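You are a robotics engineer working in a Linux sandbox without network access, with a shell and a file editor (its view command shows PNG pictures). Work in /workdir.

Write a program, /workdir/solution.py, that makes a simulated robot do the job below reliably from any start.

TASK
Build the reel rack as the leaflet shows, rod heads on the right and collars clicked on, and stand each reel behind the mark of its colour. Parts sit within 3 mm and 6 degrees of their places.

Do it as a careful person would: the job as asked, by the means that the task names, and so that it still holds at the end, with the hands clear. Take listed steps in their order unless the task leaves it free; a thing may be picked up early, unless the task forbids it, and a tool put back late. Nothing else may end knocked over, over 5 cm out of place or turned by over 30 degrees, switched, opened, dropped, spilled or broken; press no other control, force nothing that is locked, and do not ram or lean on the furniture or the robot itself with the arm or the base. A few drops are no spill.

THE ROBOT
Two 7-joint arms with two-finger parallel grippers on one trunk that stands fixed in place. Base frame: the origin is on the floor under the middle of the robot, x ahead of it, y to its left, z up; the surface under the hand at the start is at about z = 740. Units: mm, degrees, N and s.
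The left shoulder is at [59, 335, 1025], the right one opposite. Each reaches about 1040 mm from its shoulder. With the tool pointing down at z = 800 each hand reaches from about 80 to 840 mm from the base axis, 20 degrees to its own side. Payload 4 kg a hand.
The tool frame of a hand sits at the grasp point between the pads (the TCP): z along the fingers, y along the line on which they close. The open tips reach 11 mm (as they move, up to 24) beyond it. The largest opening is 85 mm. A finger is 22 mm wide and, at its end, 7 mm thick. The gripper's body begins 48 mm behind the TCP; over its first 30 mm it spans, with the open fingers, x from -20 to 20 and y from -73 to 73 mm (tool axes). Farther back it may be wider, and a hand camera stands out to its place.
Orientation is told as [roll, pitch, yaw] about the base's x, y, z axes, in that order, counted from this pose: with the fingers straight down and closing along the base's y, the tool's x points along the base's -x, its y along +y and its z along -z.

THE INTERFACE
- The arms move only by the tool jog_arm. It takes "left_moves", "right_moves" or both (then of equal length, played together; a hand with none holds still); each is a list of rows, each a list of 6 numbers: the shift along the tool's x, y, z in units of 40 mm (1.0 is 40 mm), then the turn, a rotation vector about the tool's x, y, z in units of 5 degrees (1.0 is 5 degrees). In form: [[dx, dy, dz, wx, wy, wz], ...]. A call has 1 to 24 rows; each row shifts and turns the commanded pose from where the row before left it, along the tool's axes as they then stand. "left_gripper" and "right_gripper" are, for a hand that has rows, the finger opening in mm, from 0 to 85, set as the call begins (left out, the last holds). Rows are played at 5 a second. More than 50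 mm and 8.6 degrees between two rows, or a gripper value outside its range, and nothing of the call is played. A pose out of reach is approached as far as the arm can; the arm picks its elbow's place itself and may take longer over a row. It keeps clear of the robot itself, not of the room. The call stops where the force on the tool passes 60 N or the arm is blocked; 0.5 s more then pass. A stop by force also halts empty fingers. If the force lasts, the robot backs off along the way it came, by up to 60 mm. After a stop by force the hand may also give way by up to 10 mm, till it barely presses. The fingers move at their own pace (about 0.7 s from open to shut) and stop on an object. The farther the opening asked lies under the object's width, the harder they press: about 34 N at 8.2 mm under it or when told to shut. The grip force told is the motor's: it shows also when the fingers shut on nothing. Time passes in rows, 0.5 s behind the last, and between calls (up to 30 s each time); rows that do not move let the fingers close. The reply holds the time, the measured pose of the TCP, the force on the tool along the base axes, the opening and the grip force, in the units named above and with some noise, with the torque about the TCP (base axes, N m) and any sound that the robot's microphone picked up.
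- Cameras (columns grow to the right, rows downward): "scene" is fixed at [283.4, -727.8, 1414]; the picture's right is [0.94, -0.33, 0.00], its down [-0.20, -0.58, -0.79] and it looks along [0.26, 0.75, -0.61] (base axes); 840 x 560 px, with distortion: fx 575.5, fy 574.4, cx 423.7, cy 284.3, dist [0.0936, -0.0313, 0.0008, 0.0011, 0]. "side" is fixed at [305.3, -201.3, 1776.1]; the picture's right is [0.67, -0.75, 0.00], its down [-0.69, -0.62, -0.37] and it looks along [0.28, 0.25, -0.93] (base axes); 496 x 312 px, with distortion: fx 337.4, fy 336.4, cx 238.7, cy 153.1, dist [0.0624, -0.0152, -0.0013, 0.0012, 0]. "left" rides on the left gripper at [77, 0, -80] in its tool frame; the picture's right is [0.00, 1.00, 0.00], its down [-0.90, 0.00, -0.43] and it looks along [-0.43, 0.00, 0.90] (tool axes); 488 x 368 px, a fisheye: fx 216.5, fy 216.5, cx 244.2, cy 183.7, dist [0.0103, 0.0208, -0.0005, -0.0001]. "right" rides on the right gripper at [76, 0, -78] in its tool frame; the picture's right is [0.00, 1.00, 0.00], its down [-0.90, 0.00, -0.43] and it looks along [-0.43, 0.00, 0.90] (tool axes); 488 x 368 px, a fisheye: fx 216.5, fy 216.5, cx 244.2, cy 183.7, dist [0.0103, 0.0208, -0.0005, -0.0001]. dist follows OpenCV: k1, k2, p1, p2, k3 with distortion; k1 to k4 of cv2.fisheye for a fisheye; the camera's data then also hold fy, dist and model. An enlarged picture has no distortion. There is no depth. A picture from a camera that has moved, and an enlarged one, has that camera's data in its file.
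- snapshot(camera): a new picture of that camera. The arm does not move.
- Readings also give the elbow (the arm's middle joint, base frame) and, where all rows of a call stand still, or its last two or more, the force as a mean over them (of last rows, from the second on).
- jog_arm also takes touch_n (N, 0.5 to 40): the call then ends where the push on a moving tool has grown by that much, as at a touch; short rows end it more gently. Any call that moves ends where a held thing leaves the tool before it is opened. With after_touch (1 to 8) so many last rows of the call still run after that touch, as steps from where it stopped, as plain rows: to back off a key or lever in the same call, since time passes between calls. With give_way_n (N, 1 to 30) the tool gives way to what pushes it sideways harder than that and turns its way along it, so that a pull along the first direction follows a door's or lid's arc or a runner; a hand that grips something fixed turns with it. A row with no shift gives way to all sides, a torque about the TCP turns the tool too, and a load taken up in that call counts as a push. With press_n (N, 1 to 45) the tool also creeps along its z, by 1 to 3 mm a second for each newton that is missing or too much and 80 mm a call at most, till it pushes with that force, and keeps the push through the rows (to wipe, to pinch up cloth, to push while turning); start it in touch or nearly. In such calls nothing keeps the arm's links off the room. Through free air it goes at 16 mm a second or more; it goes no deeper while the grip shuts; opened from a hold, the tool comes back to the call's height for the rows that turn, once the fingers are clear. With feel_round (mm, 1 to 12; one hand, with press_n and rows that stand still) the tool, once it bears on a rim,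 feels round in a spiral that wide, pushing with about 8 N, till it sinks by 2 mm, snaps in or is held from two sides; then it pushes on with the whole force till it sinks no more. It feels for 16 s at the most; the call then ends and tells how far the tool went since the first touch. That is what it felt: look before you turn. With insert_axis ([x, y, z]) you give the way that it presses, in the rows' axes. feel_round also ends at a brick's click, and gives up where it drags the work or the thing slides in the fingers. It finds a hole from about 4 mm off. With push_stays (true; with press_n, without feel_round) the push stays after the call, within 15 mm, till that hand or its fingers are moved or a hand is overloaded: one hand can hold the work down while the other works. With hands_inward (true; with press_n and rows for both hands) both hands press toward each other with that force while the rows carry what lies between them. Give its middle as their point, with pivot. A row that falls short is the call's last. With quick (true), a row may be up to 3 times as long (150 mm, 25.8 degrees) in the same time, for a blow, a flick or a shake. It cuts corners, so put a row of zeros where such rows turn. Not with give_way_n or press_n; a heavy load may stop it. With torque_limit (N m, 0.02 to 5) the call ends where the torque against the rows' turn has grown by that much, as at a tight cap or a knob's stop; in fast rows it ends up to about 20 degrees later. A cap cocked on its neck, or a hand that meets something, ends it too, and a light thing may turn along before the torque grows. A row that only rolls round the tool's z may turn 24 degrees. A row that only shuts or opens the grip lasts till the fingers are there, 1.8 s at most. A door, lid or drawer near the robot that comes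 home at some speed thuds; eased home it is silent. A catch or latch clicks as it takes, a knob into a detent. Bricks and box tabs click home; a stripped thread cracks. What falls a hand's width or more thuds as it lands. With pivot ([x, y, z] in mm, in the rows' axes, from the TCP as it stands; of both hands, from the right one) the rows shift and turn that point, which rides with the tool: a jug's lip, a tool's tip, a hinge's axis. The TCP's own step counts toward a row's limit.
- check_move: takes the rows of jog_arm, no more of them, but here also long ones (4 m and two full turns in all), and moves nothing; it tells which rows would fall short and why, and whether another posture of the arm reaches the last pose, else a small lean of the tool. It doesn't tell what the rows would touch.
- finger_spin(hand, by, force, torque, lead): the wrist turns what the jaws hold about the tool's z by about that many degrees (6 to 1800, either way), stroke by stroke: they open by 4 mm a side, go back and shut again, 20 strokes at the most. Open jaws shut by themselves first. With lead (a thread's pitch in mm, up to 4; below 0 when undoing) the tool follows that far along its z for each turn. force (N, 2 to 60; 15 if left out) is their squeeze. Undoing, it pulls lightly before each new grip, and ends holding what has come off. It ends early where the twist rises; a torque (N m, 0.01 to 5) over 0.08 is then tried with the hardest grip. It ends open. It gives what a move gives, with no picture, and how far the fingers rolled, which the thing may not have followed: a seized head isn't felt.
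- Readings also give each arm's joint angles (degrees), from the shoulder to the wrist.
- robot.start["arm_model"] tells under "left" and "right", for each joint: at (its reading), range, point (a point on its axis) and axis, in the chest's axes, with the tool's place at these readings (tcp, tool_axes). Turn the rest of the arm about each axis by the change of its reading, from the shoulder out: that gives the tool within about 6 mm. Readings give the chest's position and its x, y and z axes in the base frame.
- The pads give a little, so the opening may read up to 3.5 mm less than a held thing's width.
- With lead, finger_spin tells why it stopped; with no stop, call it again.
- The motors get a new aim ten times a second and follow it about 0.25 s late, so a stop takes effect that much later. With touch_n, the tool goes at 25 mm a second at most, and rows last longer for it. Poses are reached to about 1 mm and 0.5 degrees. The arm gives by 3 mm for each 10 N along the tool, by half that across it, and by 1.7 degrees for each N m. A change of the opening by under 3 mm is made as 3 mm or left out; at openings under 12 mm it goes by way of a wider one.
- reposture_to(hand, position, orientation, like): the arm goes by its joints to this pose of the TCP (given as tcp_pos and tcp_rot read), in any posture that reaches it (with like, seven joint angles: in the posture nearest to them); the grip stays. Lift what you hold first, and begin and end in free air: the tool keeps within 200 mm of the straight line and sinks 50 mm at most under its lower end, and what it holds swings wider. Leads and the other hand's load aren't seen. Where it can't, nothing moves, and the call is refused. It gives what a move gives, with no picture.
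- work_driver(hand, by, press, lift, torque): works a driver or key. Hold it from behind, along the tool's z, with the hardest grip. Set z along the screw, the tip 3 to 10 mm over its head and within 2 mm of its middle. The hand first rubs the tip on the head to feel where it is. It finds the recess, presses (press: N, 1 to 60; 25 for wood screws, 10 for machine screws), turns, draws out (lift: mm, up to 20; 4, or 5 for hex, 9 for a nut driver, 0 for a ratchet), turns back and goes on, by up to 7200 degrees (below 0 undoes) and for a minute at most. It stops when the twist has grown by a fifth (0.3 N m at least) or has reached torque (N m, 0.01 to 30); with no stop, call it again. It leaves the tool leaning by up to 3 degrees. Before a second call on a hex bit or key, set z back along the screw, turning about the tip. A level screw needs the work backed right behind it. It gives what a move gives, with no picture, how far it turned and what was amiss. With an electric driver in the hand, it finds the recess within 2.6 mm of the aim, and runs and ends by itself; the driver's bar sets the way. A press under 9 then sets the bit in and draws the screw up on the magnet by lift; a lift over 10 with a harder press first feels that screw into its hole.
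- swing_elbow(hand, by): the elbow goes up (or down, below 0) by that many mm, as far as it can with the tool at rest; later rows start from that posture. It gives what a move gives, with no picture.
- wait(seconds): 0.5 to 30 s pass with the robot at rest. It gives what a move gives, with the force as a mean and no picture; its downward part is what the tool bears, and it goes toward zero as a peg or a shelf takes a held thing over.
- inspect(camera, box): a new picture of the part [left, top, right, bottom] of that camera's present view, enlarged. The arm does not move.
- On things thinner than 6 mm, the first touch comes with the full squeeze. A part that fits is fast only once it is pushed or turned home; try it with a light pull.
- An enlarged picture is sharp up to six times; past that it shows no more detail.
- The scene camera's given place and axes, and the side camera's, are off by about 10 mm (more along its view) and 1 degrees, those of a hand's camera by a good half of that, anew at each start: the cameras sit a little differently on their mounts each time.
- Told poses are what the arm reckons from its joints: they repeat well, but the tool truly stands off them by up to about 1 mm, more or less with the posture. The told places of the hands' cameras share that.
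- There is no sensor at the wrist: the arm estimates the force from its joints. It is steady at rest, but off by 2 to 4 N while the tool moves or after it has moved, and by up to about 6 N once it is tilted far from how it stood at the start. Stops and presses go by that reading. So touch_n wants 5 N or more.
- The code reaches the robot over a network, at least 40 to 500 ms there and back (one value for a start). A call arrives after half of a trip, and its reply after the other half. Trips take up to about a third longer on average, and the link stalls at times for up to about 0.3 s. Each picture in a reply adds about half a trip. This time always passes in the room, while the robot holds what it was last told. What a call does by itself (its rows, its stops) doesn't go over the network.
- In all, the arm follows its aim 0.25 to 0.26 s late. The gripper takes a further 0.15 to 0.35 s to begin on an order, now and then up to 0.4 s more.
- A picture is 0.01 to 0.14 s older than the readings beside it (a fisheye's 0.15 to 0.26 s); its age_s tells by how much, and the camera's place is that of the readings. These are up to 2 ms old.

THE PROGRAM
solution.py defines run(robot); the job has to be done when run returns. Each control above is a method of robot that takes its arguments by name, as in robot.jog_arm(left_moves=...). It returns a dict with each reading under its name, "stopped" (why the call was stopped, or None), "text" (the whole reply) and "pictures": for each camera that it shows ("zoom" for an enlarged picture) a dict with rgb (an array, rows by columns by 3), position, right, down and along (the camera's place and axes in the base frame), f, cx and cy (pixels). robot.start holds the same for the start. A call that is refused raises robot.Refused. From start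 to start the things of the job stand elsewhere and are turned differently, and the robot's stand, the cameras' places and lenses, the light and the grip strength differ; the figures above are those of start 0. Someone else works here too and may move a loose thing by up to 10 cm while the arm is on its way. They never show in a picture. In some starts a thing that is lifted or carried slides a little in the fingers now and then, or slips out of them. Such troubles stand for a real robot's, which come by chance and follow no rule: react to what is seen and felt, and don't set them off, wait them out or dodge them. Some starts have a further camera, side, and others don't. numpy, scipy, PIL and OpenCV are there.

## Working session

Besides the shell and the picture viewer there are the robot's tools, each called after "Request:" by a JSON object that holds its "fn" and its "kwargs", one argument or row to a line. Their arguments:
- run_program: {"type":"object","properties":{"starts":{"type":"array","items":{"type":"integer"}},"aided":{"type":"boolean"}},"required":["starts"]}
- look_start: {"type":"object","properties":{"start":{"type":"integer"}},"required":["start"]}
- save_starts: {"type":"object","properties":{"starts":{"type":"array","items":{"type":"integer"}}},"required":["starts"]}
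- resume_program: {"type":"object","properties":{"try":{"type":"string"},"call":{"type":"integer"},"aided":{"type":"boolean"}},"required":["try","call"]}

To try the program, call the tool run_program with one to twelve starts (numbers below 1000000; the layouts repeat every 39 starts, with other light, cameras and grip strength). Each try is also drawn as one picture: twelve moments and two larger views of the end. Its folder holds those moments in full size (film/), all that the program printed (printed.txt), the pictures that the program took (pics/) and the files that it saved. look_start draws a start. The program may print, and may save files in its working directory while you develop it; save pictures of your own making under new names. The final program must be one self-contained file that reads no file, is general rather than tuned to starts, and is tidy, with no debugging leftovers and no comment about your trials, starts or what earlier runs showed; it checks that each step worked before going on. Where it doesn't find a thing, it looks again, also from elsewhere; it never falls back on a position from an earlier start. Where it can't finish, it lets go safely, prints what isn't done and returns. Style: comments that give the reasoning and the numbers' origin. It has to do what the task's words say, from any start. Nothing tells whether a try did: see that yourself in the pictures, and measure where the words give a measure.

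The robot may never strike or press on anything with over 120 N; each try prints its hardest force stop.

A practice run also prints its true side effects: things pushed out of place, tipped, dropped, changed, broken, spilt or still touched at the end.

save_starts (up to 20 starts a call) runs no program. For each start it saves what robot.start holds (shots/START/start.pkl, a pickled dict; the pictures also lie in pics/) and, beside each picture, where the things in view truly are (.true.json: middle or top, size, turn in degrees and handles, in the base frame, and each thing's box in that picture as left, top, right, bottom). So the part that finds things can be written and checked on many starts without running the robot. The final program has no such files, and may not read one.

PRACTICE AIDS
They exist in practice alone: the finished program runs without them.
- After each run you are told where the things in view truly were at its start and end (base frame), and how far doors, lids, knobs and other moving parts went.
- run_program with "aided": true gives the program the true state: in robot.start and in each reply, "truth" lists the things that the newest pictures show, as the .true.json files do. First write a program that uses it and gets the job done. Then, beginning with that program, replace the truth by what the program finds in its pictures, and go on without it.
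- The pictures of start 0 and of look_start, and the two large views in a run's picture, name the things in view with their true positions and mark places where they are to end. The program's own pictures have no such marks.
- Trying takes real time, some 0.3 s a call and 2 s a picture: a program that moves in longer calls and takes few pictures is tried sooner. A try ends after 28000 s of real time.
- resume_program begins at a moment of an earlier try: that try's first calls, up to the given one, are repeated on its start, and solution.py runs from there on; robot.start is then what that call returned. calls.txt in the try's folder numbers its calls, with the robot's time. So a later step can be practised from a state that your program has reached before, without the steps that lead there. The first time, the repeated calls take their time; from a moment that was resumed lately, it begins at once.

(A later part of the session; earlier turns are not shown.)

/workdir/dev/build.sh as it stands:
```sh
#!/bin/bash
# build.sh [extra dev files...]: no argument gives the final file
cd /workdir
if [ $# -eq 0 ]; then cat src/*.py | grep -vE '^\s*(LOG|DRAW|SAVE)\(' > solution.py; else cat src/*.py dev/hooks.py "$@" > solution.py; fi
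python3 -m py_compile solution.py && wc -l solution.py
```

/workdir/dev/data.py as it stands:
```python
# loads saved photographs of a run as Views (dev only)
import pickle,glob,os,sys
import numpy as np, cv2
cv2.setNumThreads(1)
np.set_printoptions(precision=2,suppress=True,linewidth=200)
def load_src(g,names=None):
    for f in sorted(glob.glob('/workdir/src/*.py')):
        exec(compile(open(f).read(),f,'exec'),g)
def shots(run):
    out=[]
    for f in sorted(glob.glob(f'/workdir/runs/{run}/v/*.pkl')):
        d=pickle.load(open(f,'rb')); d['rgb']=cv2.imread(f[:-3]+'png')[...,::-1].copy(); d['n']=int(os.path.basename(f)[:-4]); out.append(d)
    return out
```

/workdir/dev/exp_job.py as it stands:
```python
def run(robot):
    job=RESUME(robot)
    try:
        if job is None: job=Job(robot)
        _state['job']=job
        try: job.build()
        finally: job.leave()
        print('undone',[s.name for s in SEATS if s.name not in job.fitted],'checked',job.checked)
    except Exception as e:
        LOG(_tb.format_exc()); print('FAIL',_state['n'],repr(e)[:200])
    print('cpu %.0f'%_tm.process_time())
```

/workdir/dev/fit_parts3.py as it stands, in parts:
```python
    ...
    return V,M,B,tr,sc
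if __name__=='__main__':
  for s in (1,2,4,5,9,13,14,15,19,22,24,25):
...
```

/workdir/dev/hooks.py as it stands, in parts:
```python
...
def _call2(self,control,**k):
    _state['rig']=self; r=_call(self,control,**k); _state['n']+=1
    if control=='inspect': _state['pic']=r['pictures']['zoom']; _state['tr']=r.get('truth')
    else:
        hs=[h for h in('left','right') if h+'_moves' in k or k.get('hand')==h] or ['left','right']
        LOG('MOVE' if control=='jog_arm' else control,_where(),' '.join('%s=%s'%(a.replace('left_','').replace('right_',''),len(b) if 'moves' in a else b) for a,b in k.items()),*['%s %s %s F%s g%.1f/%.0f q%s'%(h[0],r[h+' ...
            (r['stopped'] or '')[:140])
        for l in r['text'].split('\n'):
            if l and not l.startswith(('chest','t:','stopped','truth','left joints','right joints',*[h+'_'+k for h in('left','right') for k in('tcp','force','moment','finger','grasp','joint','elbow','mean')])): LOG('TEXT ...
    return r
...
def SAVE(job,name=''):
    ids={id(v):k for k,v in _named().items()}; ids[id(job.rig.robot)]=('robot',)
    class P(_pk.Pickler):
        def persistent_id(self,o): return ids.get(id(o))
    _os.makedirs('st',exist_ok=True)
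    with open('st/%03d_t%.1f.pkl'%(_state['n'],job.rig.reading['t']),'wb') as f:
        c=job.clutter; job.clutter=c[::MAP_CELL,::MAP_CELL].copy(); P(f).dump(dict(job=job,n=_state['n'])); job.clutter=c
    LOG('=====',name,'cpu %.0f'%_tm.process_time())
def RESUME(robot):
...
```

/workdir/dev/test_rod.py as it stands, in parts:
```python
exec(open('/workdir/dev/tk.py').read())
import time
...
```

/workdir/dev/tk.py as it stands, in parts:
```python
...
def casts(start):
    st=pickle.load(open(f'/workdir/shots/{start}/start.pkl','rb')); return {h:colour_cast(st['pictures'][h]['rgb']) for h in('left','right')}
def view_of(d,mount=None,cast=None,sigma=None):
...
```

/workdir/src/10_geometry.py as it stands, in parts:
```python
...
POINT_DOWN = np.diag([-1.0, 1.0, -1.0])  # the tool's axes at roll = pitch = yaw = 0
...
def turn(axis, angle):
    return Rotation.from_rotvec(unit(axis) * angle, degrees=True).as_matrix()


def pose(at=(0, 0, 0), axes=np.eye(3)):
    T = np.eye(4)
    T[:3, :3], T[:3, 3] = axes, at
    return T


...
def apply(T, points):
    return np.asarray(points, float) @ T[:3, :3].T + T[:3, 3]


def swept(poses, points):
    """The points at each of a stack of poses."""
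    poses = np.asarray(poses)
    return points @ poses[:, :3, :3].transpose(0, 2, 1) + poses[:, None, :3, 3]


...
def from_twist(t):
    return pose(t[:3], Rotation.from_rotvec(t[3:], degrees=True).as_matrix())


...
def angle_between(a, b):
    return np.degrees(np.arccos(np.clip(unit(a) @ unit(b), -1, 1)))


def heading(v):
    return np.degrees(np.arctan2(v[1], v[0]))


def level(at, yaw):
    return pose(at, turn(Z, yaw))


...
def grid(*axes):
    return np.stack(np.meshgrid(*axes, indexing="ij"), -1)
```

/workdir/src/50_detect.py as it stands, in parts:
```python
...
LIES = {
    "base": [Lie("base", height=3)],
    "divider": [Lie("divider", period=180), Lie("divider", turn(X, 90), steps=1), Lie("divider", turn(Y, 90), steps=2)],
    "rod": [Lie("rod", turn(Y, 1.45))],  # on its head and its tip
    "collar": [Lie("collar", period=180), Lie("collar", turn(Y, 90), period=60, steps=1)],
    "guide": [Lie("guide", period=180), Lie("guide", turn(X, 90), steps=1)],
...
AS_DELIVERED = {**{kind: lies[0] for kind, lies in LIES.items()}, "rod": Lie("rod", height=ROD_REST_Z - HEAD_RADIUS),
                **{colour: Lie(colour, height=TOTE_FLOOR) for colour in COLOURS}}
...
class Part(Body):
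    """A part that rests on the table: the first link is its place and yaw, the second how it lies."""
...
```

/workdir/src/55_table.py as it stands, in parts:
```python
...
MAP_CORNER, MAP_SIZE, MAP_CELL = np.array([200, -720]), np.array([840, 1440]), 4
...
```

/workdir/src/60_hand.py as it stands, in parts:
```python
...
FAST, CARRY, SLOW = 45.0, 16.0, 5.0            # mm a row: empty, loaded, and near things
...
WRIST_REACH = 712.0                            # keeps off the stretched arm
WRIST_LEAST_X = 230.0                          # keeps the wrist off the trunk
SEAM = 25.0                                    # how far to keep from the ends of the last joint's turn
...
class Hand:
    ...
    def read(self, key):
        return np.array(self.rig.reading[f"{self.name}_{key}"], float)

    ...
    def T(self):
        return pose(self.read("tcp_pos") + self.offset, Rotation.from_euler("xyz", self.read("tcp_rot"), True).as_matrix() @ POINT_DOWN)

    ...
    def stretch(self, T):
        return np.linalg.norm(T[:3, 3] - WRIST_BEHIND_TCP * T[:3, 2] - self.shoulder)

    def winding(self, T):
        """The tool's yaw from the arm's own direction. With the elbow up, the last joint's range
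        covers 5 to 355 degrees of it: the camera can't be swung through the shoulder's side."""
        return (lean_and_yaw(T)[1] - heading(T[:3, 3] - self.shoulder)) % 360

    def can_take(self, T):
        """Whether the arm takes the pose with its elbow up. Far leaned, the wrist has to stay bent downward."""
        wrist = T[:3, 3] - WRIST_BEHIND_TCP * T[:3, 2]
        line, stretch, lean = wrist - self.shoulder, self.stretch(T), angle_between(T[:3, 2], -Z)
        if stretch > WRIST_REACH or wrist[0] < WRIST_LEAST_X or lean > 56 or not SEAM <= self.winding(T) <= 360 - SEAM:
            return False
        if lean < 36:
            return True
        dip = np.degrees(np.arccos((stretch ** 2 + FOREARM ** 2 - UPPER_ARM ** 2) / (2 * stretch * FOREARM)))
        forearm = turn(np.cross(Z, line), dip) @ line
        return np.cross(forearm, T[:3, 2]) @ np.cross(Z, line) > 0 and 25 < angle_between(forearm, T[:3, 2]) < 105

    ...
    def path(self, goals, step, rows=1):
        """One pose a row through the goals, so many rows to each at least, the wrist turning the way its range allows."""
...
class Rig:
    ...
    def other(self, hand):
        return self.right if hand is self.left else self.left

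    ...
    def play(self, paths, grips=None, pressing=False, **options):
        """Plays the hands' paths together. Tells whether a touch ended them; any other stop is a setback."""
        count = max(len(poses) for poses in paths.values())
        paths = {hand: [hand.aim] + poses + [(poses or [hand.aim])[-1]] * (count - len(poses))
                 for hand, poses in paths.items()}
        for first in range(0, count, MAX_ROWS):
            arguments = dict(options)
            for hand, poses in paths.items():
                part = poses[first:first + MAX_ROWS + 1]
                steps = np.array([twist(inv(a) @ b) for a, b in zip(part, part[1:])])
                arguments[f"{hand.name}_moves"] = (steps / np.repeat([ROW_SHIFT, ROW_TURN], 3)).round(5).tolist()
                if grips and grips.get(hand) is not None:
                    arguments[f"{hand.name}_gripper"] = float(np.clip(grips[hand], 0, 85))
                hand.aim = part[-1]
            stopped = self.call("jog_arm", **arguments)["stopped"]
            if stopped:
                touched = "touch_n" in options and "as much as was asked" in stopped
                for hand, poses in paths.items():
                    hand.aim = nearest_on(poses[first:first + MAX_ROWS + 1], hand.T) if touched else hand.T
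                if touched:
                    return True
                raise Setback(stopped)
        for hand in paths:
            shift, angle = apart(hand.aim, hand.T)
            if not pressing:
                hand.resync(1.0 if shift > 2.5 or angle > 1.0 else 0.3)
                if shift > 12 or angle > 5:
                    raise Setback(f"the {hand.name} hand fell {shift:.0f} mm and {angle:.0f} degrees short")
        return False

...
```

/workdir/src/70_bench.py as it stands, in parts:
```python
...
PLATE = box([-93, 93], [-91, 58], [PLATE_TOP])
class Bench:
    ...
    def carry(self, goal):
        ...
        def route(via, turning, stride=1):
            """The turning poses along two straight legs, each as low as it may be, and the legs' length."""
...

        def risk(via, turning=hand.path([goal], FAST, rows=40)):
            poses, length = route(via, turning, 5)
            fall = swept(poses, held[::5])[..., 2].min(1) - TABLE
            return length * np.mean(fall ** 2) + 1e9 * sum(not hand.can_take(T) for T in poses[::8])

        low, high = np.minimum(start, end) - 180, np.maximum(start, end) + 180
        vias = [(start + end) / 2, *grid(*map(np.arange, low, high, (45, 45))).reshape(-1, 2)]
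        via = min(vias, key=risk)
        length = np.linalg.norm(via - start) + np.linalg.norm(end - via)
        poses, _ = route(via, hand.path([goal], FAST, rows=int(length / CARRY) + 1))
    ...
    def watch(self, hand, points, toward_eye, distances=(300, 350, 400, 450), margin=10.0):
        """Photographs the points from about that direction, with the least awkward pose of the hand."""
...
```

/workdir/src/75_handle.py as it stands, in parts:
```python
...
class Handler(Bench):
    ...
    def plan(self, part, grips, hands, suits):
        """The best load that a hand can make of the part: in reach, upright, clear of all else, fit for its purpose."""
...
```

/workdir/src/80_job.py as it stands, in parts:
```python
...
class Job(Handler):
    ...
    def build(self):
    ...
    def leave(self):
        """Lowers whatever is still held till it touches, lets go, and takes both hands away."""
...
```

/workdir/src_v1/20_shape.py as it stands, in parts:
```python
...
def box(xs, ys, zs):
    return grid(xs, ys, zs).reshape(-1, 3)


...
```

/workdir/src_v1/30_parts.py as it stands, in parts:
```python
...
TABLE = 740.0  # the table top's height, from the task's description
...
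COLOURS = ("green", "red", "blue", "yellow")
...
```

```bash
cd /workdir; cat > dev/dry.py <<'E'
# kinematic dry run of the planning: no pictures, a perfect arm
import sys,json,time,copy,traceback; sys.path.insert(0,'/workdir/dev')
from data import *
load_src(globals())
VERB='-v' in sys.argv
def LOG(*a):
    if VERB: print(*a)
def DRAW(*a): pass
def SAVE(j,n=''): LOG('=====',n,'%.1f'%time.process_time())
def TRUE(*a): pass
class Mock:
    class Refused(Exception): pass
    def __init__(s,start):
        s.start=pickle.load(open(f'/workdir/shots/{start}/start.pkl','rb')); s.r=dict(s.start); s.rows=0; s.job=None; s.bad=[]
        s.T={h:pose(s.r[h+'_tcp_pos'],Rotation.from_euler('xyz',s.r[h+'_tcp_rot'],True).as_matrix()@POINT_DOWN) for h in('left','right')}
    def jog_arm(s,**k):
        r=s.r=dict(s.r); n=0
        for h in('left','right'):
            hand=getattr(s.job.rig,h)
            for row in k.get(h+'_moves',[]):
                t=np.array(row)*np.repeat([40,5],3)
                if np.linalg.norm(t[:3])>50 or np.linalg.norm(t[3:])>8.6: raise s.Refused('row %s'%t)
                s.T[h]=s.T[h]@from_twist(t)
                if hand.stretch(s.T[h])>730: s.bad.append((h,'stretch',round(hand.stretch(s.T[h]))))
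            n=max(n,len(k.get(h+'_moves',[])))
            r[h+'_tcp_pos']=s.T[h][:3,3].tolist(); r[h+'_tcp_rot']=Rotation.from_matrix(s.T[h][:3,:3]@POINT_DOWN).as_euler('xyz',True).tolist()
            q=list(r[h+'_joint angles']); q[6]=(180-hand.winding(s.T[h]))*hand.side; r[h+'_joint angles']=q
            g=k.get(h+'_gripper')
            if g is not None:
                w=getattr(s,'width',0) if g==0 and getattr(s,'picking',None) else 0
                r[h+'_finger_gap']=max(g,w); r[h+'_grasp_force']=30*(g==0)
        s.rows+=n+3; r['stopped']=None; r['heard']='snap'; return r
def truth(start):
    th={}
    for f in glob.glob(f'/workdir/shots/{start}/pics/*.true.json'):
        for t in json.load(open(f))['things']: th[(t['name'],tuple(t.get('centre',[0])))]=t
    return list(th.values())
class Dry(Job):
    def calibrate(s):
        c=np.full(MAP_SIZE,TABLE,np.float32); xs,ys=np.meshgrid(np.arange(840)+200,np.arange(1440)-720,indexing='ij')
        c+=np.clip((xs-830)*2.3,0,300)
        reels=[t for t in s.tr if t['name'].endswith(' reel')]; a,b=[np.array(f(reels,key=lambda t:t['centre'][1])['centre']) for f in(min,max)]
        ax=heading(b-a); loc=np.stack([xs-(a+b)[0]/2,ys-(a+b)[1]/2],-1)@turn(Z,ax)[:2,:2]
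        c[(abs(loc[...,0])<112)&(abs(loc[...,1])<62)]=TABLE+30
        for t in s.tr:
            n,at=t['name'],(*t['centre'][:2],TABLE)
            if 'base' in n: s.rack=Part(LIES['base'][0],level(at,t['yaw'])@pose((0,16.5,0)))
            elif 'divider' in n: s.loose.append(Part(AS_DELIVERED['divider'],level(at,t['yaw'])))
            elif 'guide' in n: s.loose.append(Part(AS_DELIVERED['guide'],level(at,t['yaw'])))
            elif 'collar' in n: s.loose.append(Part(AS_DELIVERED['collar'],level(at,s.rng.uniform(0,360))))
            elif n.endswith(' reel'): s.loose.append(Part(AS_DELIVERED[n.split()[0]],level(at,ax)))
            elif 'rest' in n:
                l=np.stack([xs-at[0],ys-at[1]],-1)@turn(Z,t['yaw'])[:2,:2]; c[(abs(l[...,0])<70)&(abs(l[...,1])<42)]=TABLE+30
                fl=180*s.rng.integers(2)
                for u in s.tr:
                    if 'steel' in u['name']: s.loose.append(Part(AS_DELIVERED['rod'],level((*u['centre'][:2],TABLE),t['yaw']+fl)@pose((-90.6,0,0))))
        s.clutter=c
    def look(s,*a,**k): return type('V',(),dict(screens=[]))()
    def find_again(s,*a): pass
    def align(s,*a): pass
    def sits(s,*a): return True
    def measure(s,seat):
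        load=s.load; reach = 90 if load.kind in COLOURS + ("guide",) else 70
        points = apply(s.rack.T, PLATE) if load.kind == "collar" else apply(load.T, seat.leads).mean(0) + box([-reach, reach], [-reach, reach], [0])
        for eye in seat.eyes: s.watch(s.rig.other(load.hand),points,s.rack.T[:3,:3]@eye)
    def pick(s,part,plan):
        def p():
            l=plan()
            if l: s.rig.robot.width=l.grip.width
            return l
        s.rig.robot.picking=True
        try: ok=Job.pick(s,part,p)
        finally: s.rig.robot.picking=False
        if ok: s.picks.append(part.kind[0]+s.load.hand.name[0].upper()+'%d'%angle_between(s.load.grasp[:3,2],-Z))
        return ok
    def recover(s,*a): raise RuntimeError('setback')
def agreement(*a): return 1
def make(start):
    m=Mock(start); j=m.job=Dry(m); j.tr=truth(start); j.rng=np.random.default_rng(start); j.picks=[]; return m,j
if __name__=='__main__':
  for start in [int(a) for a in sys.argv[1:] if a!='-v']:
    m,j=make(start); t0=time.process_time()
    try: j.build(); j.leave()
    except RuntimeError as e: pass
    except Exception: traceback.print_exc()
    print(start,'cpu %.0f'%(time.process_time()-t0),'sim %.0f'%(m.rows/5),'rack',j.rack.T[:2,3],' '.join(j.picks),m.bad[:3],flush=True)
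E
export OMP_NUM_THREADS=1; timeout 500 python3 dev/dry.py -v 3 2>&1 | cut -c1-200
```

```text
===== finding the parts 0.4
===== placing the base 0.5
grasp right [ 0.  0. -0.] width 60.2
carry base via [ 407. -100.] length 89 fall [18. 18. 18. 18. 18. 18.]
===== divider 1 0.8
grasp left [0. 0. 0.] width 12
carry divider via [545.  -26.6] length 149 fall [32. 32. 32. 32.]
short -1.5 side [0.  0.  1.5 0.  0.  0. ]
pushed -1.5
===== divider 2 1.2
grasp left [ 0.  0. -0.] width 12
carry divider via [542.   26.7] length 268 fall [32. 32. 32. 32. 32. 32.]
short -1.5 side [ 0.  -0.   1.5  0.   0.   0. ]
pushed -1.5
===== divider 3 1.6
grasp left [ 0.  0. -0.] width 12
carry divider via [540.5  67. ] length 334 fall [32. 32. 32. 32. 32. 32. 32. 48.]
short -1.5 side [ 0.   0.   1.5  0.   0.  -0. ]
pushed -1.5
===== divider 4 2.0
grasp left [0. 0. 0.] width 12
carry divider via [557.  -46.7] length 424 fall [32. 32. 32. 32. 32. 32. 32. 32. 32. 48.]
short -1.5 side [ 0.   0.   1.5  0.   0.  -0. ]
pushed -1.5
===== divider 5 2.5
grasp left [0. 0. 0.] width 12
carry divider via [ 555.  -128.4] length 635 fall [ 32.  32.  32.  32.  32.  32.  32.  32.  32.  32.  72. 104. 104.  78.]
short -1.5 side [ 0.  -0.   1.5  0.   0.  -0. ]
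pushed -1.5
===== back rod 3.0
grasp right [0. 0. 0.] width 17.8
carry rod via [ 499. -419.] length 305 fall [56. 62. 59. 32. 32. 32. 32. 32. 32.]
short -3.5 side [-3.5 -0.  -0.  -0.  -0.   0. ]
pushed -3.5
===== front rod 3.6
grasp right [0. 0. 0.] width 17.8
carry rod via [ 566. -194.] length 395 fall [56. 56. 37. 32. 32. 32. 32. 44. 71.]
short -3.5 side [-3.5  0.   0.  -0.  -0.  -0. ]
pushed -3.5
===== back collar 4.2
grasp right [0. 0. 0.] width 20.0
carry collar via [590.  -4.] length 236 fall [28. 37. 28. 18. 18. 18.]
grasp left [0. 0. 0.] width 20.0
carry collar via [474.81  63.56] length 76 fall [18. 18. 18. 18. 18. 18. 18. 18. 18. 18. 24.]
short -3.5 side [-3.5  0.   0.   0.   0.   0. ]
squeeze 11 [0. 0. 0.] [0. 0. 0.] True
pushed -3.5
===== front collar 5.1
grasp right [11.6  18.13  0.  ] width 20.0
carry collar via [588.38  91.26] length 202 fall [24. 18. 18. 18. 18.]
grasp left [0. 0. 0.] width 20.0
carry collar via [440.81  63.56] length 127 fall [18. 18. 18. 18. 18. 18. 18. 18. 18. 18. 24.]
short -3.5 side [-3.5  0.   0.   0.   0.  -0. ]
squeeze 11 [0. 0. 0.] [0. 0. 0.] True
pushed -3.5
===== tape guide 6.1
grasp left [ 0.  0. -0.] width 17.0
carry guide via [534.  80.] length 404 fall [ 32.  32.  32.  32.  41.  87. 103. 104. 104.]
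short -1.5 side [ 0.  -0.   1.5 -0.   0.   0. ]
pushed -1.5
===== green reel 6.4
grasp left [ 0.  0. -0.] width 20.0
carry green via [680.    90.05] length 289 fall [62. 62. 32. 32. 32. 32. 72.]
short -1.5 side [ 0.  -0.   1.5  0.  -0.   0. ]
pushed -1.5
===== red reel 7.0
grasp left [ 0.  0. -0.] width 20.0
carry red via [680.    98.35] length 364 fall [62. 62. 62. 32. 32. 32. 32. 56.]
short -1.5 side [ 0.  -0.   1.5  0.  -0.   0. ]
pushed -1.5
===== blue reel 7.5
grasp left [ 0.  0. -0.] width 20.0
carry blue via [545.   331.65] length 593 fall [62. 62. 60. 32. 32. 32. 32. 32. 32. 32. 32. 32. 56.]
short -1.5 side [ 0.  -0.   1.5  0.  -0.   0. ]
pushed -1.5
===== yellow reel 8.2
grasp left [ 0.  0. -0.] width 20.0
carry yellow via [ 555.   -155.05] length 598 fall [ 62.  62.  62.  62.  45.  32.  32.  32.  32.  32.  75. 103. 104.]
short -1.5 side [-0.  -0.   1.5  0.  -0.   0. ]
pushed -1.5
===== the last check 8.9
3 cpu 9 sim 611 rack [ 420. -100.] bR0 dL0 dL0 dL0 dL0 dL0 rR0 rR0 cR0 cL0 cR21 cL0 gL0 gL0 rL0 bL0 yL0 []
```

```bash
cd /workdir; export OMP_NUM_THREADS=1; (timeout 560 python3 dev/dry.py $(seq 0 12) > tmp/d1.txt 2>&1 & timeout 560 python3 dev/dry.py $(seq 13 25) > tmp/d2.txt 2>&1; wait); cat tmp/d1.txt tmp/d2.txt | cut -c1-220
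```

```text
back rod: no rod is in sight
0 cpu 3 sim 183 rack [ 420. -100.] bL0 dL0 dL0 dL0 dL0 dL0 []
back rod: no rod is in sight
1 cpu 2 sim 176 rack [ 420. -100.] bR0 dL0 dL0 dL0 dL0 dL0 [('left', 'stretch', 730), ('left', 'stretch', 743), ('left', 'stretch', 749)]
back rod: no rod is in sight
2 cpu 2 sim 190 rack [ 420. -100.] bR0 dL0 dL0 dL0 dL0 dL0 []
3 cpu 8 sim 611 rack [ 420. -100.] bR0 dL0 dL0 dL0 dL0 dL0 rR0 rR0 cR0 cL0 cR21 cL0 gL0 gL0 rL0 bL0 yL0 []
back rod: no rod is in sight
4 cpu 3 sim 193 rack [ 420. -100.] bL0 dL0 dL0 dL0 dL0 dL0 []
back rod: no rod is in sight
5 cpu 2 sim 173 rack [ 420. -100.] bR0 dL0 dL0 dL0 dL0 dL0 []
back rod: no rod is in sight
6 cpu 2 sim 176 rack [ 420. -100.] bR0 dL0 dL0 dL0 dL0 dL0 []
back rod: no rod is in sight
7 cpu 3 sim 187 rack [ 420. -100.] bR0 dL0 dL0 dL0 dL0 dL0 []
8 cpu 7 sim 569 rack [ 410. -100.] bR0 dL0 dL0 dL0 dL0 dL0 rR0 rR0 cL0 cR5 cL0 gL11 gL0 rL0 bL0 yL0 []
back rod: no rod is in sight
9 cpu 3 sim 186 rack [ 420. -160.] bR0 dL0 dL0 dL0 dL0 dL0 [('left', 'stretch', 738), ('left', 'stretch', 737), ('left', 'stretch', 732)]
back rod: no rod is in sight
10 cpu 3 sim 181 rack [ 420. -100.] bR0 dL0 dL0 dL0 dL0 dL0 []
11 cpu 8 sim 563 rack [ 420. -100.] bL0 dL0 dL0 dL0 dL0 dL0 rR0 rR0 cR5 cL0 cL5 gL0 gL0 rL0 bL0 yL0 []
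12 cpu 8 sim 560 rack [ 420. -100.] bR0 dL0 dL0 dL0 dL0 dL0 rR0 rR0 cL5 cL0 cL0 gL0 gL0 rL0 bL0 yL0 []
back rod: no rod is in sight
13 cpu 2 sim 175 rack [ 420. -100.] bR0 dL0 dL0 dL0 dL0 dL0 []
back rod: no rod is in sight
14 cpu 2 sim 179 rack [ 420. -100.] bL0 dL0 dL0 dL0 dL0 dL0 []
back rod: no rod is in sight
15 cpu 3 sim 200 rack [ 370. -100.] bL0 dL0 dL0 dL0 dL0 dL0 []
back rod: no rod is in sight
16 cpu 2 sim 180 rack [ 420. -100.] bR0 dL0 dL0 dL0 dL0 dL0 []
back rod: no rod is in sight
17 cpu 2 sim 177 rack [ 420. -100.] bR0 dL0 dL0 dL0 dL0 dL0 []
back rod: no rod is in sight
18 cpu 2 sim 172 rack [ 420. -100.] bR0 dL0 dL0 dL0 dL0 dL0 []
back rod: no rod is in sight
19 cpu 2 sim 176 rack [ 410. -100.] bR0 dL0 dL0 dL0 dL0 dL0 []
20 cpu 7 sim 574 rack [ 410. -100.] bR0 dL0 dL0 dL0 dL0 dL0 rR0 rR0 cL0 cR8 cL0 gL0 gL0 rL0 bL0 yL0 []
21 cpu 7 sim 541 rack [ 420. -100.] bL0 dL0 dL0 dL0 dL0 dL0 rR0 rR0 cL0 cL0 gL11 gL0 rL0 bL0 yL0 []
back rod: no rod is in sight
22 cpu 2 sim 182 rack [ 420. -100.] bR0 dL0 dL0 dL0 dL0 dL0 []
23 cpu 8 sim 568 rack [ 420. -100.] bR0 dL0 dL0 dL0 dL0 dL0 rR0 rR5 cL11 cL0 cL0 gL0 gL0 rL0 bL0 yL0 []
24 cpu 8 sim 572 rack [ 410. -100.] bR0 dL0 dL0 dL0 dL0 dL0 rR0 rR5 cR5 cL0 cR13 cL0 gL0 gL5 rL5 bL0 yL0 []
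back rod: no rod is in sight
25 cpu 3 sim 187 rack [ 420. -100.] bR0 dL0 dL0 dL0 dL0 dL0 []
```

```bash
cd /workdir; export OMP_NUM_THREADS=1; python3 - <<'E'
import sys; sys.path.insert(0,'dev'); sys.argv=['x']
import dry
for s in range(26):
    print(s,[(t['name'],t['centre'][:2],t['yaw']) for t in dry.truth(s) if 'rod' in t['name'] or not any(k in t['name'] for k in('reel','divider','collar','guide'))])
E
python3 - <<'E'
s=open('/workdir/dev/dry.py').read()
s=s.replace("s.bad.append((h,'stretch',round(hand.stretch(s.T[h]))))","s.bad.append((h,round(hand.stretch(s.T[h])),[f.name for f in traceback.extract_stack()][-7:-3]))")
open('/workdir/dev/dry.py','w').write(s)
E
python3 dev/dry.py 1 9
```

```text
0 [('steel rod', [538.0, -313.0], 24.0), ('steel rod', [583.0, -291.0], 24.0), ('blue servo', [507.0, 437.0], -93.0)]
1 [('steel rod', [627.0, -319.0], -29.0), ('steel rod', [672.0, -341.0], -29.0), ('blue servo', [557.0, 337.0], -93.0)]
2 [('steel rod', [609.0, -295.0], -26.0), ('steel rod', [655.0, -315.0], -26.0), ('blue servo', [507.0, 437.0], -93.0)]
3 [('steel rod', [626.0, -294.0], 0.0), ('steel rod', [676.0, -292.0], 0.0), ('rod rest', [651.0, -294.0], -88.0)]
4 [('steel rod', [605.0, -137.0], 33.0), ('steel rod', [646.0, -108.0], 33.0), ('blue servo', [507.0, 537.0], -93.0)]
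5 [('steel rod', [697.0, -305.0], -4.0), ('steel rod', [747.0, -307.0], -4.0), ('blue servo', [561.0, 555.0], -86.0)]
6 [('steel rod', [538.0, -370.0], -12.0), ('steel rod', [588.0, -379.0], -12.0), ('blue servo', [507.0, 387.0], -93.0)]
7 [('steel rod', [691.0, -142.0], 1.0), ('steel rod', [741.0, -140.0], 1.0), ('blue servo', [507.0, 537.0], -93.0)]
8 [('steel rod', [534.0, -283.0], -29.0), ('steel rod', [579.0, -306.0], -29.0), ('rod rest', [556.0, -295.0], -117.0)]
9 [('steel rod', [724.0, -236.0], 0.0), ('steel rod', [774.0, -234.0], 0.0), ('blue servo', [557.0, 437.0], -93.0)]
10 [('steel rod', [662.0, -242.0], -22.0), ('steel rod', [709.0, -260.0], -22.0), ('blue servo', [507.0, 487.0], -93.0)]
11 [('steel rod', [561.0, -281.0], -18.0), ('steel rod', [609.0, -294.0], -18.0), ('rod rest', [585.0, -288.0], -105.0)]
12 [('steel rod', [593.0, -265.0], -29.0), ('steel rod', [637.0, -287.0], -29.0), ('rod rest', [615.0, -276.0], -117.0)]
13 [('steel rod', [652.0, -329.0], 27.0), ('steel rod', [695.0, -304.0], 27.0)]
14 [('steel rod', [607.0, -298.0], 7.0), ('steel rod', [656.0, -290.0], 7.0), ('blue servo', [557.0, 437.0], -93.0)]
15 [('steel rod', [728.0, -139.0], -7.0), ('steel rod', [777.0, -143.0], -7.0), ('blue servo', [557.0, 537.0], -93.0)]
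16 [('steel rod', [694.0, -284.0], 27.0), ('steel rod', [737.0, -259.0], 27.0)]
17 [('steel rod', [619.0, -322.0], 20.0), ('steel rod', [665.0, -303.0], 20.0)]
18 [('steel rod', [704.0, -292.0], 7.0), ('steel rod', [753.0, -283.0], 7.0), ('blue servo', [557.0, 387.0], -93.0)]
19 [('steel rod', [727.0, -336.0], -1.0), ('steel rod', [777.0, -336.0], -1.0), ('blue servo', [557.0, 337.0], -93.0)]
20 [('steel rod', [549.0, -260.0], -33.0), ('steel rod', [592.0, -286.0], -33.0), ('rod rest', [570.0, -274.0], -121.0)]
21 [('steel rod', [664.0, -296.0], 23.0), ('steel rod', [709.0, -275.0], 23.0), ('rod rest', [687.0, -286.0], -64.0)]
22 [('steel rod', [580.0, -282.0], 24.0), ('steel rod', [625.0, -260.0], 24.0), ('blue servo', [507.0, 437.0], -93.0)]
23 [('steel rod', [675.0, -193.0], -22.0), ('steel rod', [722.0, -210.0], -22.0), ('rod rest', [699.0, -202.0], -110.0)]
24 [('steel rod', [735.0, -274.0], 1.0), ('steel rod', [785.0, -271.0], 1.0), ('rod rest', [760.0, -273.0], -87.0)]
25 [('steel rod', [723.0, -214.0], -15.0), ('steel rod', [772.0, -225.0], -15.0), ('blue servo', [557.0, 487.0], -93.0)]
back rod: no rod is in sight
1 cpu 2 sim 176 rack [ 420. -100.] bR0 dL0 dL0 dL0 dL0 dL0 [('left', 730, ['fill', 'line_up', 'approach', 'carry']), ('left', 743, ['fill', 'line_up', 'approach', 'carry']), ('left', 749, ['fill', 'line_up', 'approach', 'carry'])]
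back rod: no rod is in sight
9 cpu 3 sim 186 rack [ 420. -160.] bR0 dL0 dL0 dL0 dL0 dL0 [('left', 738, ['fill', 'line_up', 'approach', 'carry']), ('left', 737, ['fill', 'line_up', 'approach', 'carry']), ('left', 732, ['fill', 'line_up', 'approach', 'carry'])]
```

```bash
cd /workdir; export OMP_NUM_THREADS=1; python3 - <<'E'
p='src/70_bench.py'; s=open(p).read()
s=s.replace('''        def risk(via, turning=hand.path([goal], FAST, rows=40)):
            poses, length = route(via, turning, 5)
            fall = swept(poses, held[::5])[..., 2].min(1) - TABLE
            return length * np.mean(fall ** 2) + 1e9 * sum(not hand.can_take(T) for T in poses[::8])

        low, high = np.minimum(start, end) - 180, np.maximum(start, end) + 180
        vias = [(start + end) / 2, *grid(*map(np.arange, low, high, (45, 45))).reshape(-1, 2)]
        via = min(vias, key=risk)
''','''        def risk(via):
            poses, length = route(via, turning, 5)
            return length * np.mean((swept(poses, held[::5])[..., 2].min(1) - TABLE) ** 2)

        low, high, turning = np.minimum(start, end) - 180, np.maximum(start, end) + 180, hand.path([goal], FAST, rows=40)
        vias = sorted([(start + end) / 2, *grid(*map(np.arange, low, high, (45, 45))).reshape(-1, 2)], key=risk)
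        via = next((via for via in vias if all(hand.can_take(T, 6) for T in route(via, turning, 5)[0])), (start + end) / 2)
''')
open(p,'w').write(s)
p='src/60_hand.py'; s=open(p).read()
s=s.replace('''    def can_take(self, T):
        """Whether the arm takes the pose with its elbow up. Far leaned, the wrist has to stay bent downward."""''','''    def can_take(self, T, slack=0):
        """Whether the arm takes the pose with its elbow up, its limits widened by the slack (mm and degrees).
        Far leaned, the wrist has to stay bent downward."""''')
s=s.replace('''        if stretch > WRIST_REACH or wrist[0] < WRIST_LEAST_X or lean > 56 or not SEAM <= self.winding(T) <= 360 - SEAM:
            return False
        if lean < 36:''','''        if max(stretch - WRIST_REACH, WRIST_LEAST_X - wrist[0], lean - 56, abs(self.winding(T) - 180) - 180 + SEAM) > slack:
            return False
        if lean < 36 + slack:''')
open(p,'w').write(s)
p='dev/dry.py'; s=open(p).read()
s=s.replace("        for t in s.tr:\n            n,at","        rods=[t for t in s.tr if 'steel' in t['name']]; d=np.subtract(rods[0]['centre'],rods[1]['centre'])\n        for t in [t for t in s.tr if 'rest' not in t['name']]+[dict(name='rest',centre=np.mean([r['centre'] for r in rods],0),yaw=heading(d)+90)]:\n            n,at")
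open(p,'w').write(s)
E
(timeout 560 python3 dev/dry.py $(seq 0 12) > tmp/d1.txt 2>&1 & timeout 560 python3 dev/dry.py $(seq 13 25) > tmp/d2.txt 2>&1; wait); cat tmp/d1.txt tmp/d2.txt | cut -c1-220
```

```text
0 cpu 7 sim 590 rack [ 410. -100.] bL0 dL0 dL0 dL0 dL0 dL0 rR0 rR0 cL5 cL0 cL11 cL0 gL0 gL0 rL0 bL0 yL0 []
1 cpu 7 sim 611 rack [ 420. -100.] bR0 dL0 dL0 dL0 dL0 dL0 rR0 rR0 cR13 cL0 cR16 cL0 gR0 gL0 gL5 rL5 bL5 yL5 []
2 cpu 6 sim 547 rack [ 420. -100.] bR0 dL0 dL0 dL0 dL0 dL0 rR0 rR0 cL0 cL11 gL5 gL0 rL0 bL0 yL0 []
3 cpu 8 sim 612 rack [ 420. -100.] bR0 dL0 dL0 dL0 dL0 dL0 rR0 rR0 cR0 cL0 cR21 cL0 gL0 gL0 rL0 bL0 yL0 []
4 cpu 8 sim 598 rack [ 420. -100.] bL0 dL0 dL0 dL0 dL0 dL0 rR0 rR0 cR12 cL0 cL0 cL0 gL0 gL0 rL0 bL0 yL0 []
5 cpu 8 sim 584 rack [ 420. -100.] bR0 dL0 dL0 dL0 dL0 dL0 rR0 rR5 cL11 cL0 cL16 cL0 gL5 gL0 rL0 bL0 yL0 []
6 cpu 7 sim 534 rack [ 420. -100.] bR0 dL0 dL0 dL0 dL0 dL0 rR0 rR0 cR0 cL0 cL0 gL0 gL0 rL0 bL0 yL0 []
7 cpu 7 sim 570 rack [ 420. -100.] bR0 dL0 dL0 dL0 dL0 dL0 rR0 rR0 cL0 cL0 cL0 gL0 gL0 rL0 bL0 yL0 []
8 cpu 6 sim 570 rack [ 410. -100.] bR0 dL0 dL0 dL0 dL0 dL0 rR0 rR0 cL0 cR5 cL0 gL11 gL0 rL0 bL0 yL0 []
9 cpu 8 sim 617 rack [ 420. -160.] bR0 dL0 dL0 dL0 dL0 dL0 rR0 rR5 cR5 cL0 cL13 cL0 gL0 gL0 rL0 bL0 yL0 []
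10 cpu 7 sim 555 rack [ 420. -100.] bR0 dL0 dL0 dL0 dL0 dL0 rR0 rR0 cL0 cL0 cL11 gL0 gL0 rL0 bL0 yL0 []
11 cpu 7 sim 562 rack [ 420. -100.] bL0 dL0 dL0 dL0 dL0 dL0 rR0 rR0 cR5 cL0 cL5 gL0 gL0 rL0 bL0 yL0 []
12 cpu 7 sim 561 rack [ 420. -100.] bR0 dL0 dL0 dL0 dL0 dL0 rR0 rR0 cL5 cL0 cL0 gL0 gL0 rL0 bL0 yL0 []
13 cpu 7 sim 593 rack [ 420. -100.] bR0 dL0 dL0 dL0 dL0 dL0 rR0 rR0 cR8 cL0 cR13 cL0 gL0 gL0 rL0 bL0 yL0 []
14 cpu 6 sim 571 rack [ 420. -100.] bL0 dL0 dL0 dL0 dL0 dL0 rR0 rR0 cL11 cR18 cL0 gL0 gL0 rL0 bL0 yL0 []
15 cpu 7 sim 591 rack [ 370. -100.] bL0 dL0 dL0 dL0 dL0 dL0 rR5 rR17 cL11 cL11 cL0 gL0 gL0 rL0 bL5 yL5 []
16 cpu 6 sim 553 rack [ 420. -100.] bR0 dL0 dL0 dL0 dL0 dL0 rR5 rR0 cL5 cR11 cL0 gL0 gL0 rL0 bL0 yL0 []
17 cpu 6 sim 541 rack [ 420. -100.] bR0 dL0 dL0 dL0 dL0 dL0 rR0 rR0 cL0 cL5 gL5 gL0 rL0 bL0 yL0 []
18 cpu 8 sim 566 rack [ 420. -100.] bR0 dL0 dL0 dL0 dL0 dL0 rR0 rR5 cR0 cL0 cR5 cL0 gL0 gL5 rL5 bL0 yL0 []
19 cpu 8 sim 583 rack [ 410. -100.] bR0 dL0 dL0 dL0 dL0 dL0 rR0 rR5 cR5 cL0 cR5 cL0 gL5 gL11 rL5 bL5 yL5 []
20 cpu 7 sim 573 rack [ 410. -100.] bR0 dL0 dL0 dL0 dL0 dL0 rR0 rR0 cL0 cR8 cL0 gL0 gL0 rL0 bL0 yL0 []
21 cpu 6 sim 541 rack [ 420. -100.] bL0 dL0 dL0 dL0 dL0 dL0 rR0 rR0 cL0 cL0 gL11 gL0 rL0 bL0 yL0 []
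22 cpu 7 sim 575 rack [ 420. -100.] bR0 dL0 dL0 dL0 dL0 dL0 rR0 rR0 cL0 cL5 cL0 gR0 gL0 gL0 rL0 bL0 yL0 []
23 cpu 7 sim 567 rack [ 420. -100.] bR0 dL0 dL0 dL0 dL0 dL0 rR0 rR5 cL11 cL0 cL0 gL0 gL0 rL0 bL0 yL0 []
24 cpu 7 sim 572 rack [ 410. -100.] bR0 dL0 dL0 dL0 dL0 dL0 rR0 rR5 cR5 cL0 cR13 cL0 gL0 gL5 rL5 bL0 yL0 []
25 cpu 7 sim 608 rack [ 420. -100.] bR0 dL0 dL0 dL0 dL0 dL0 rR5 rR11 cL8 cL0 cL0 gR5 gL0 gL0 rL5 bL5 yL5 []
```

```bash
cd /workdir; dev/build.sh dev/exp_job.py
```

```text
1956 solution.py
```

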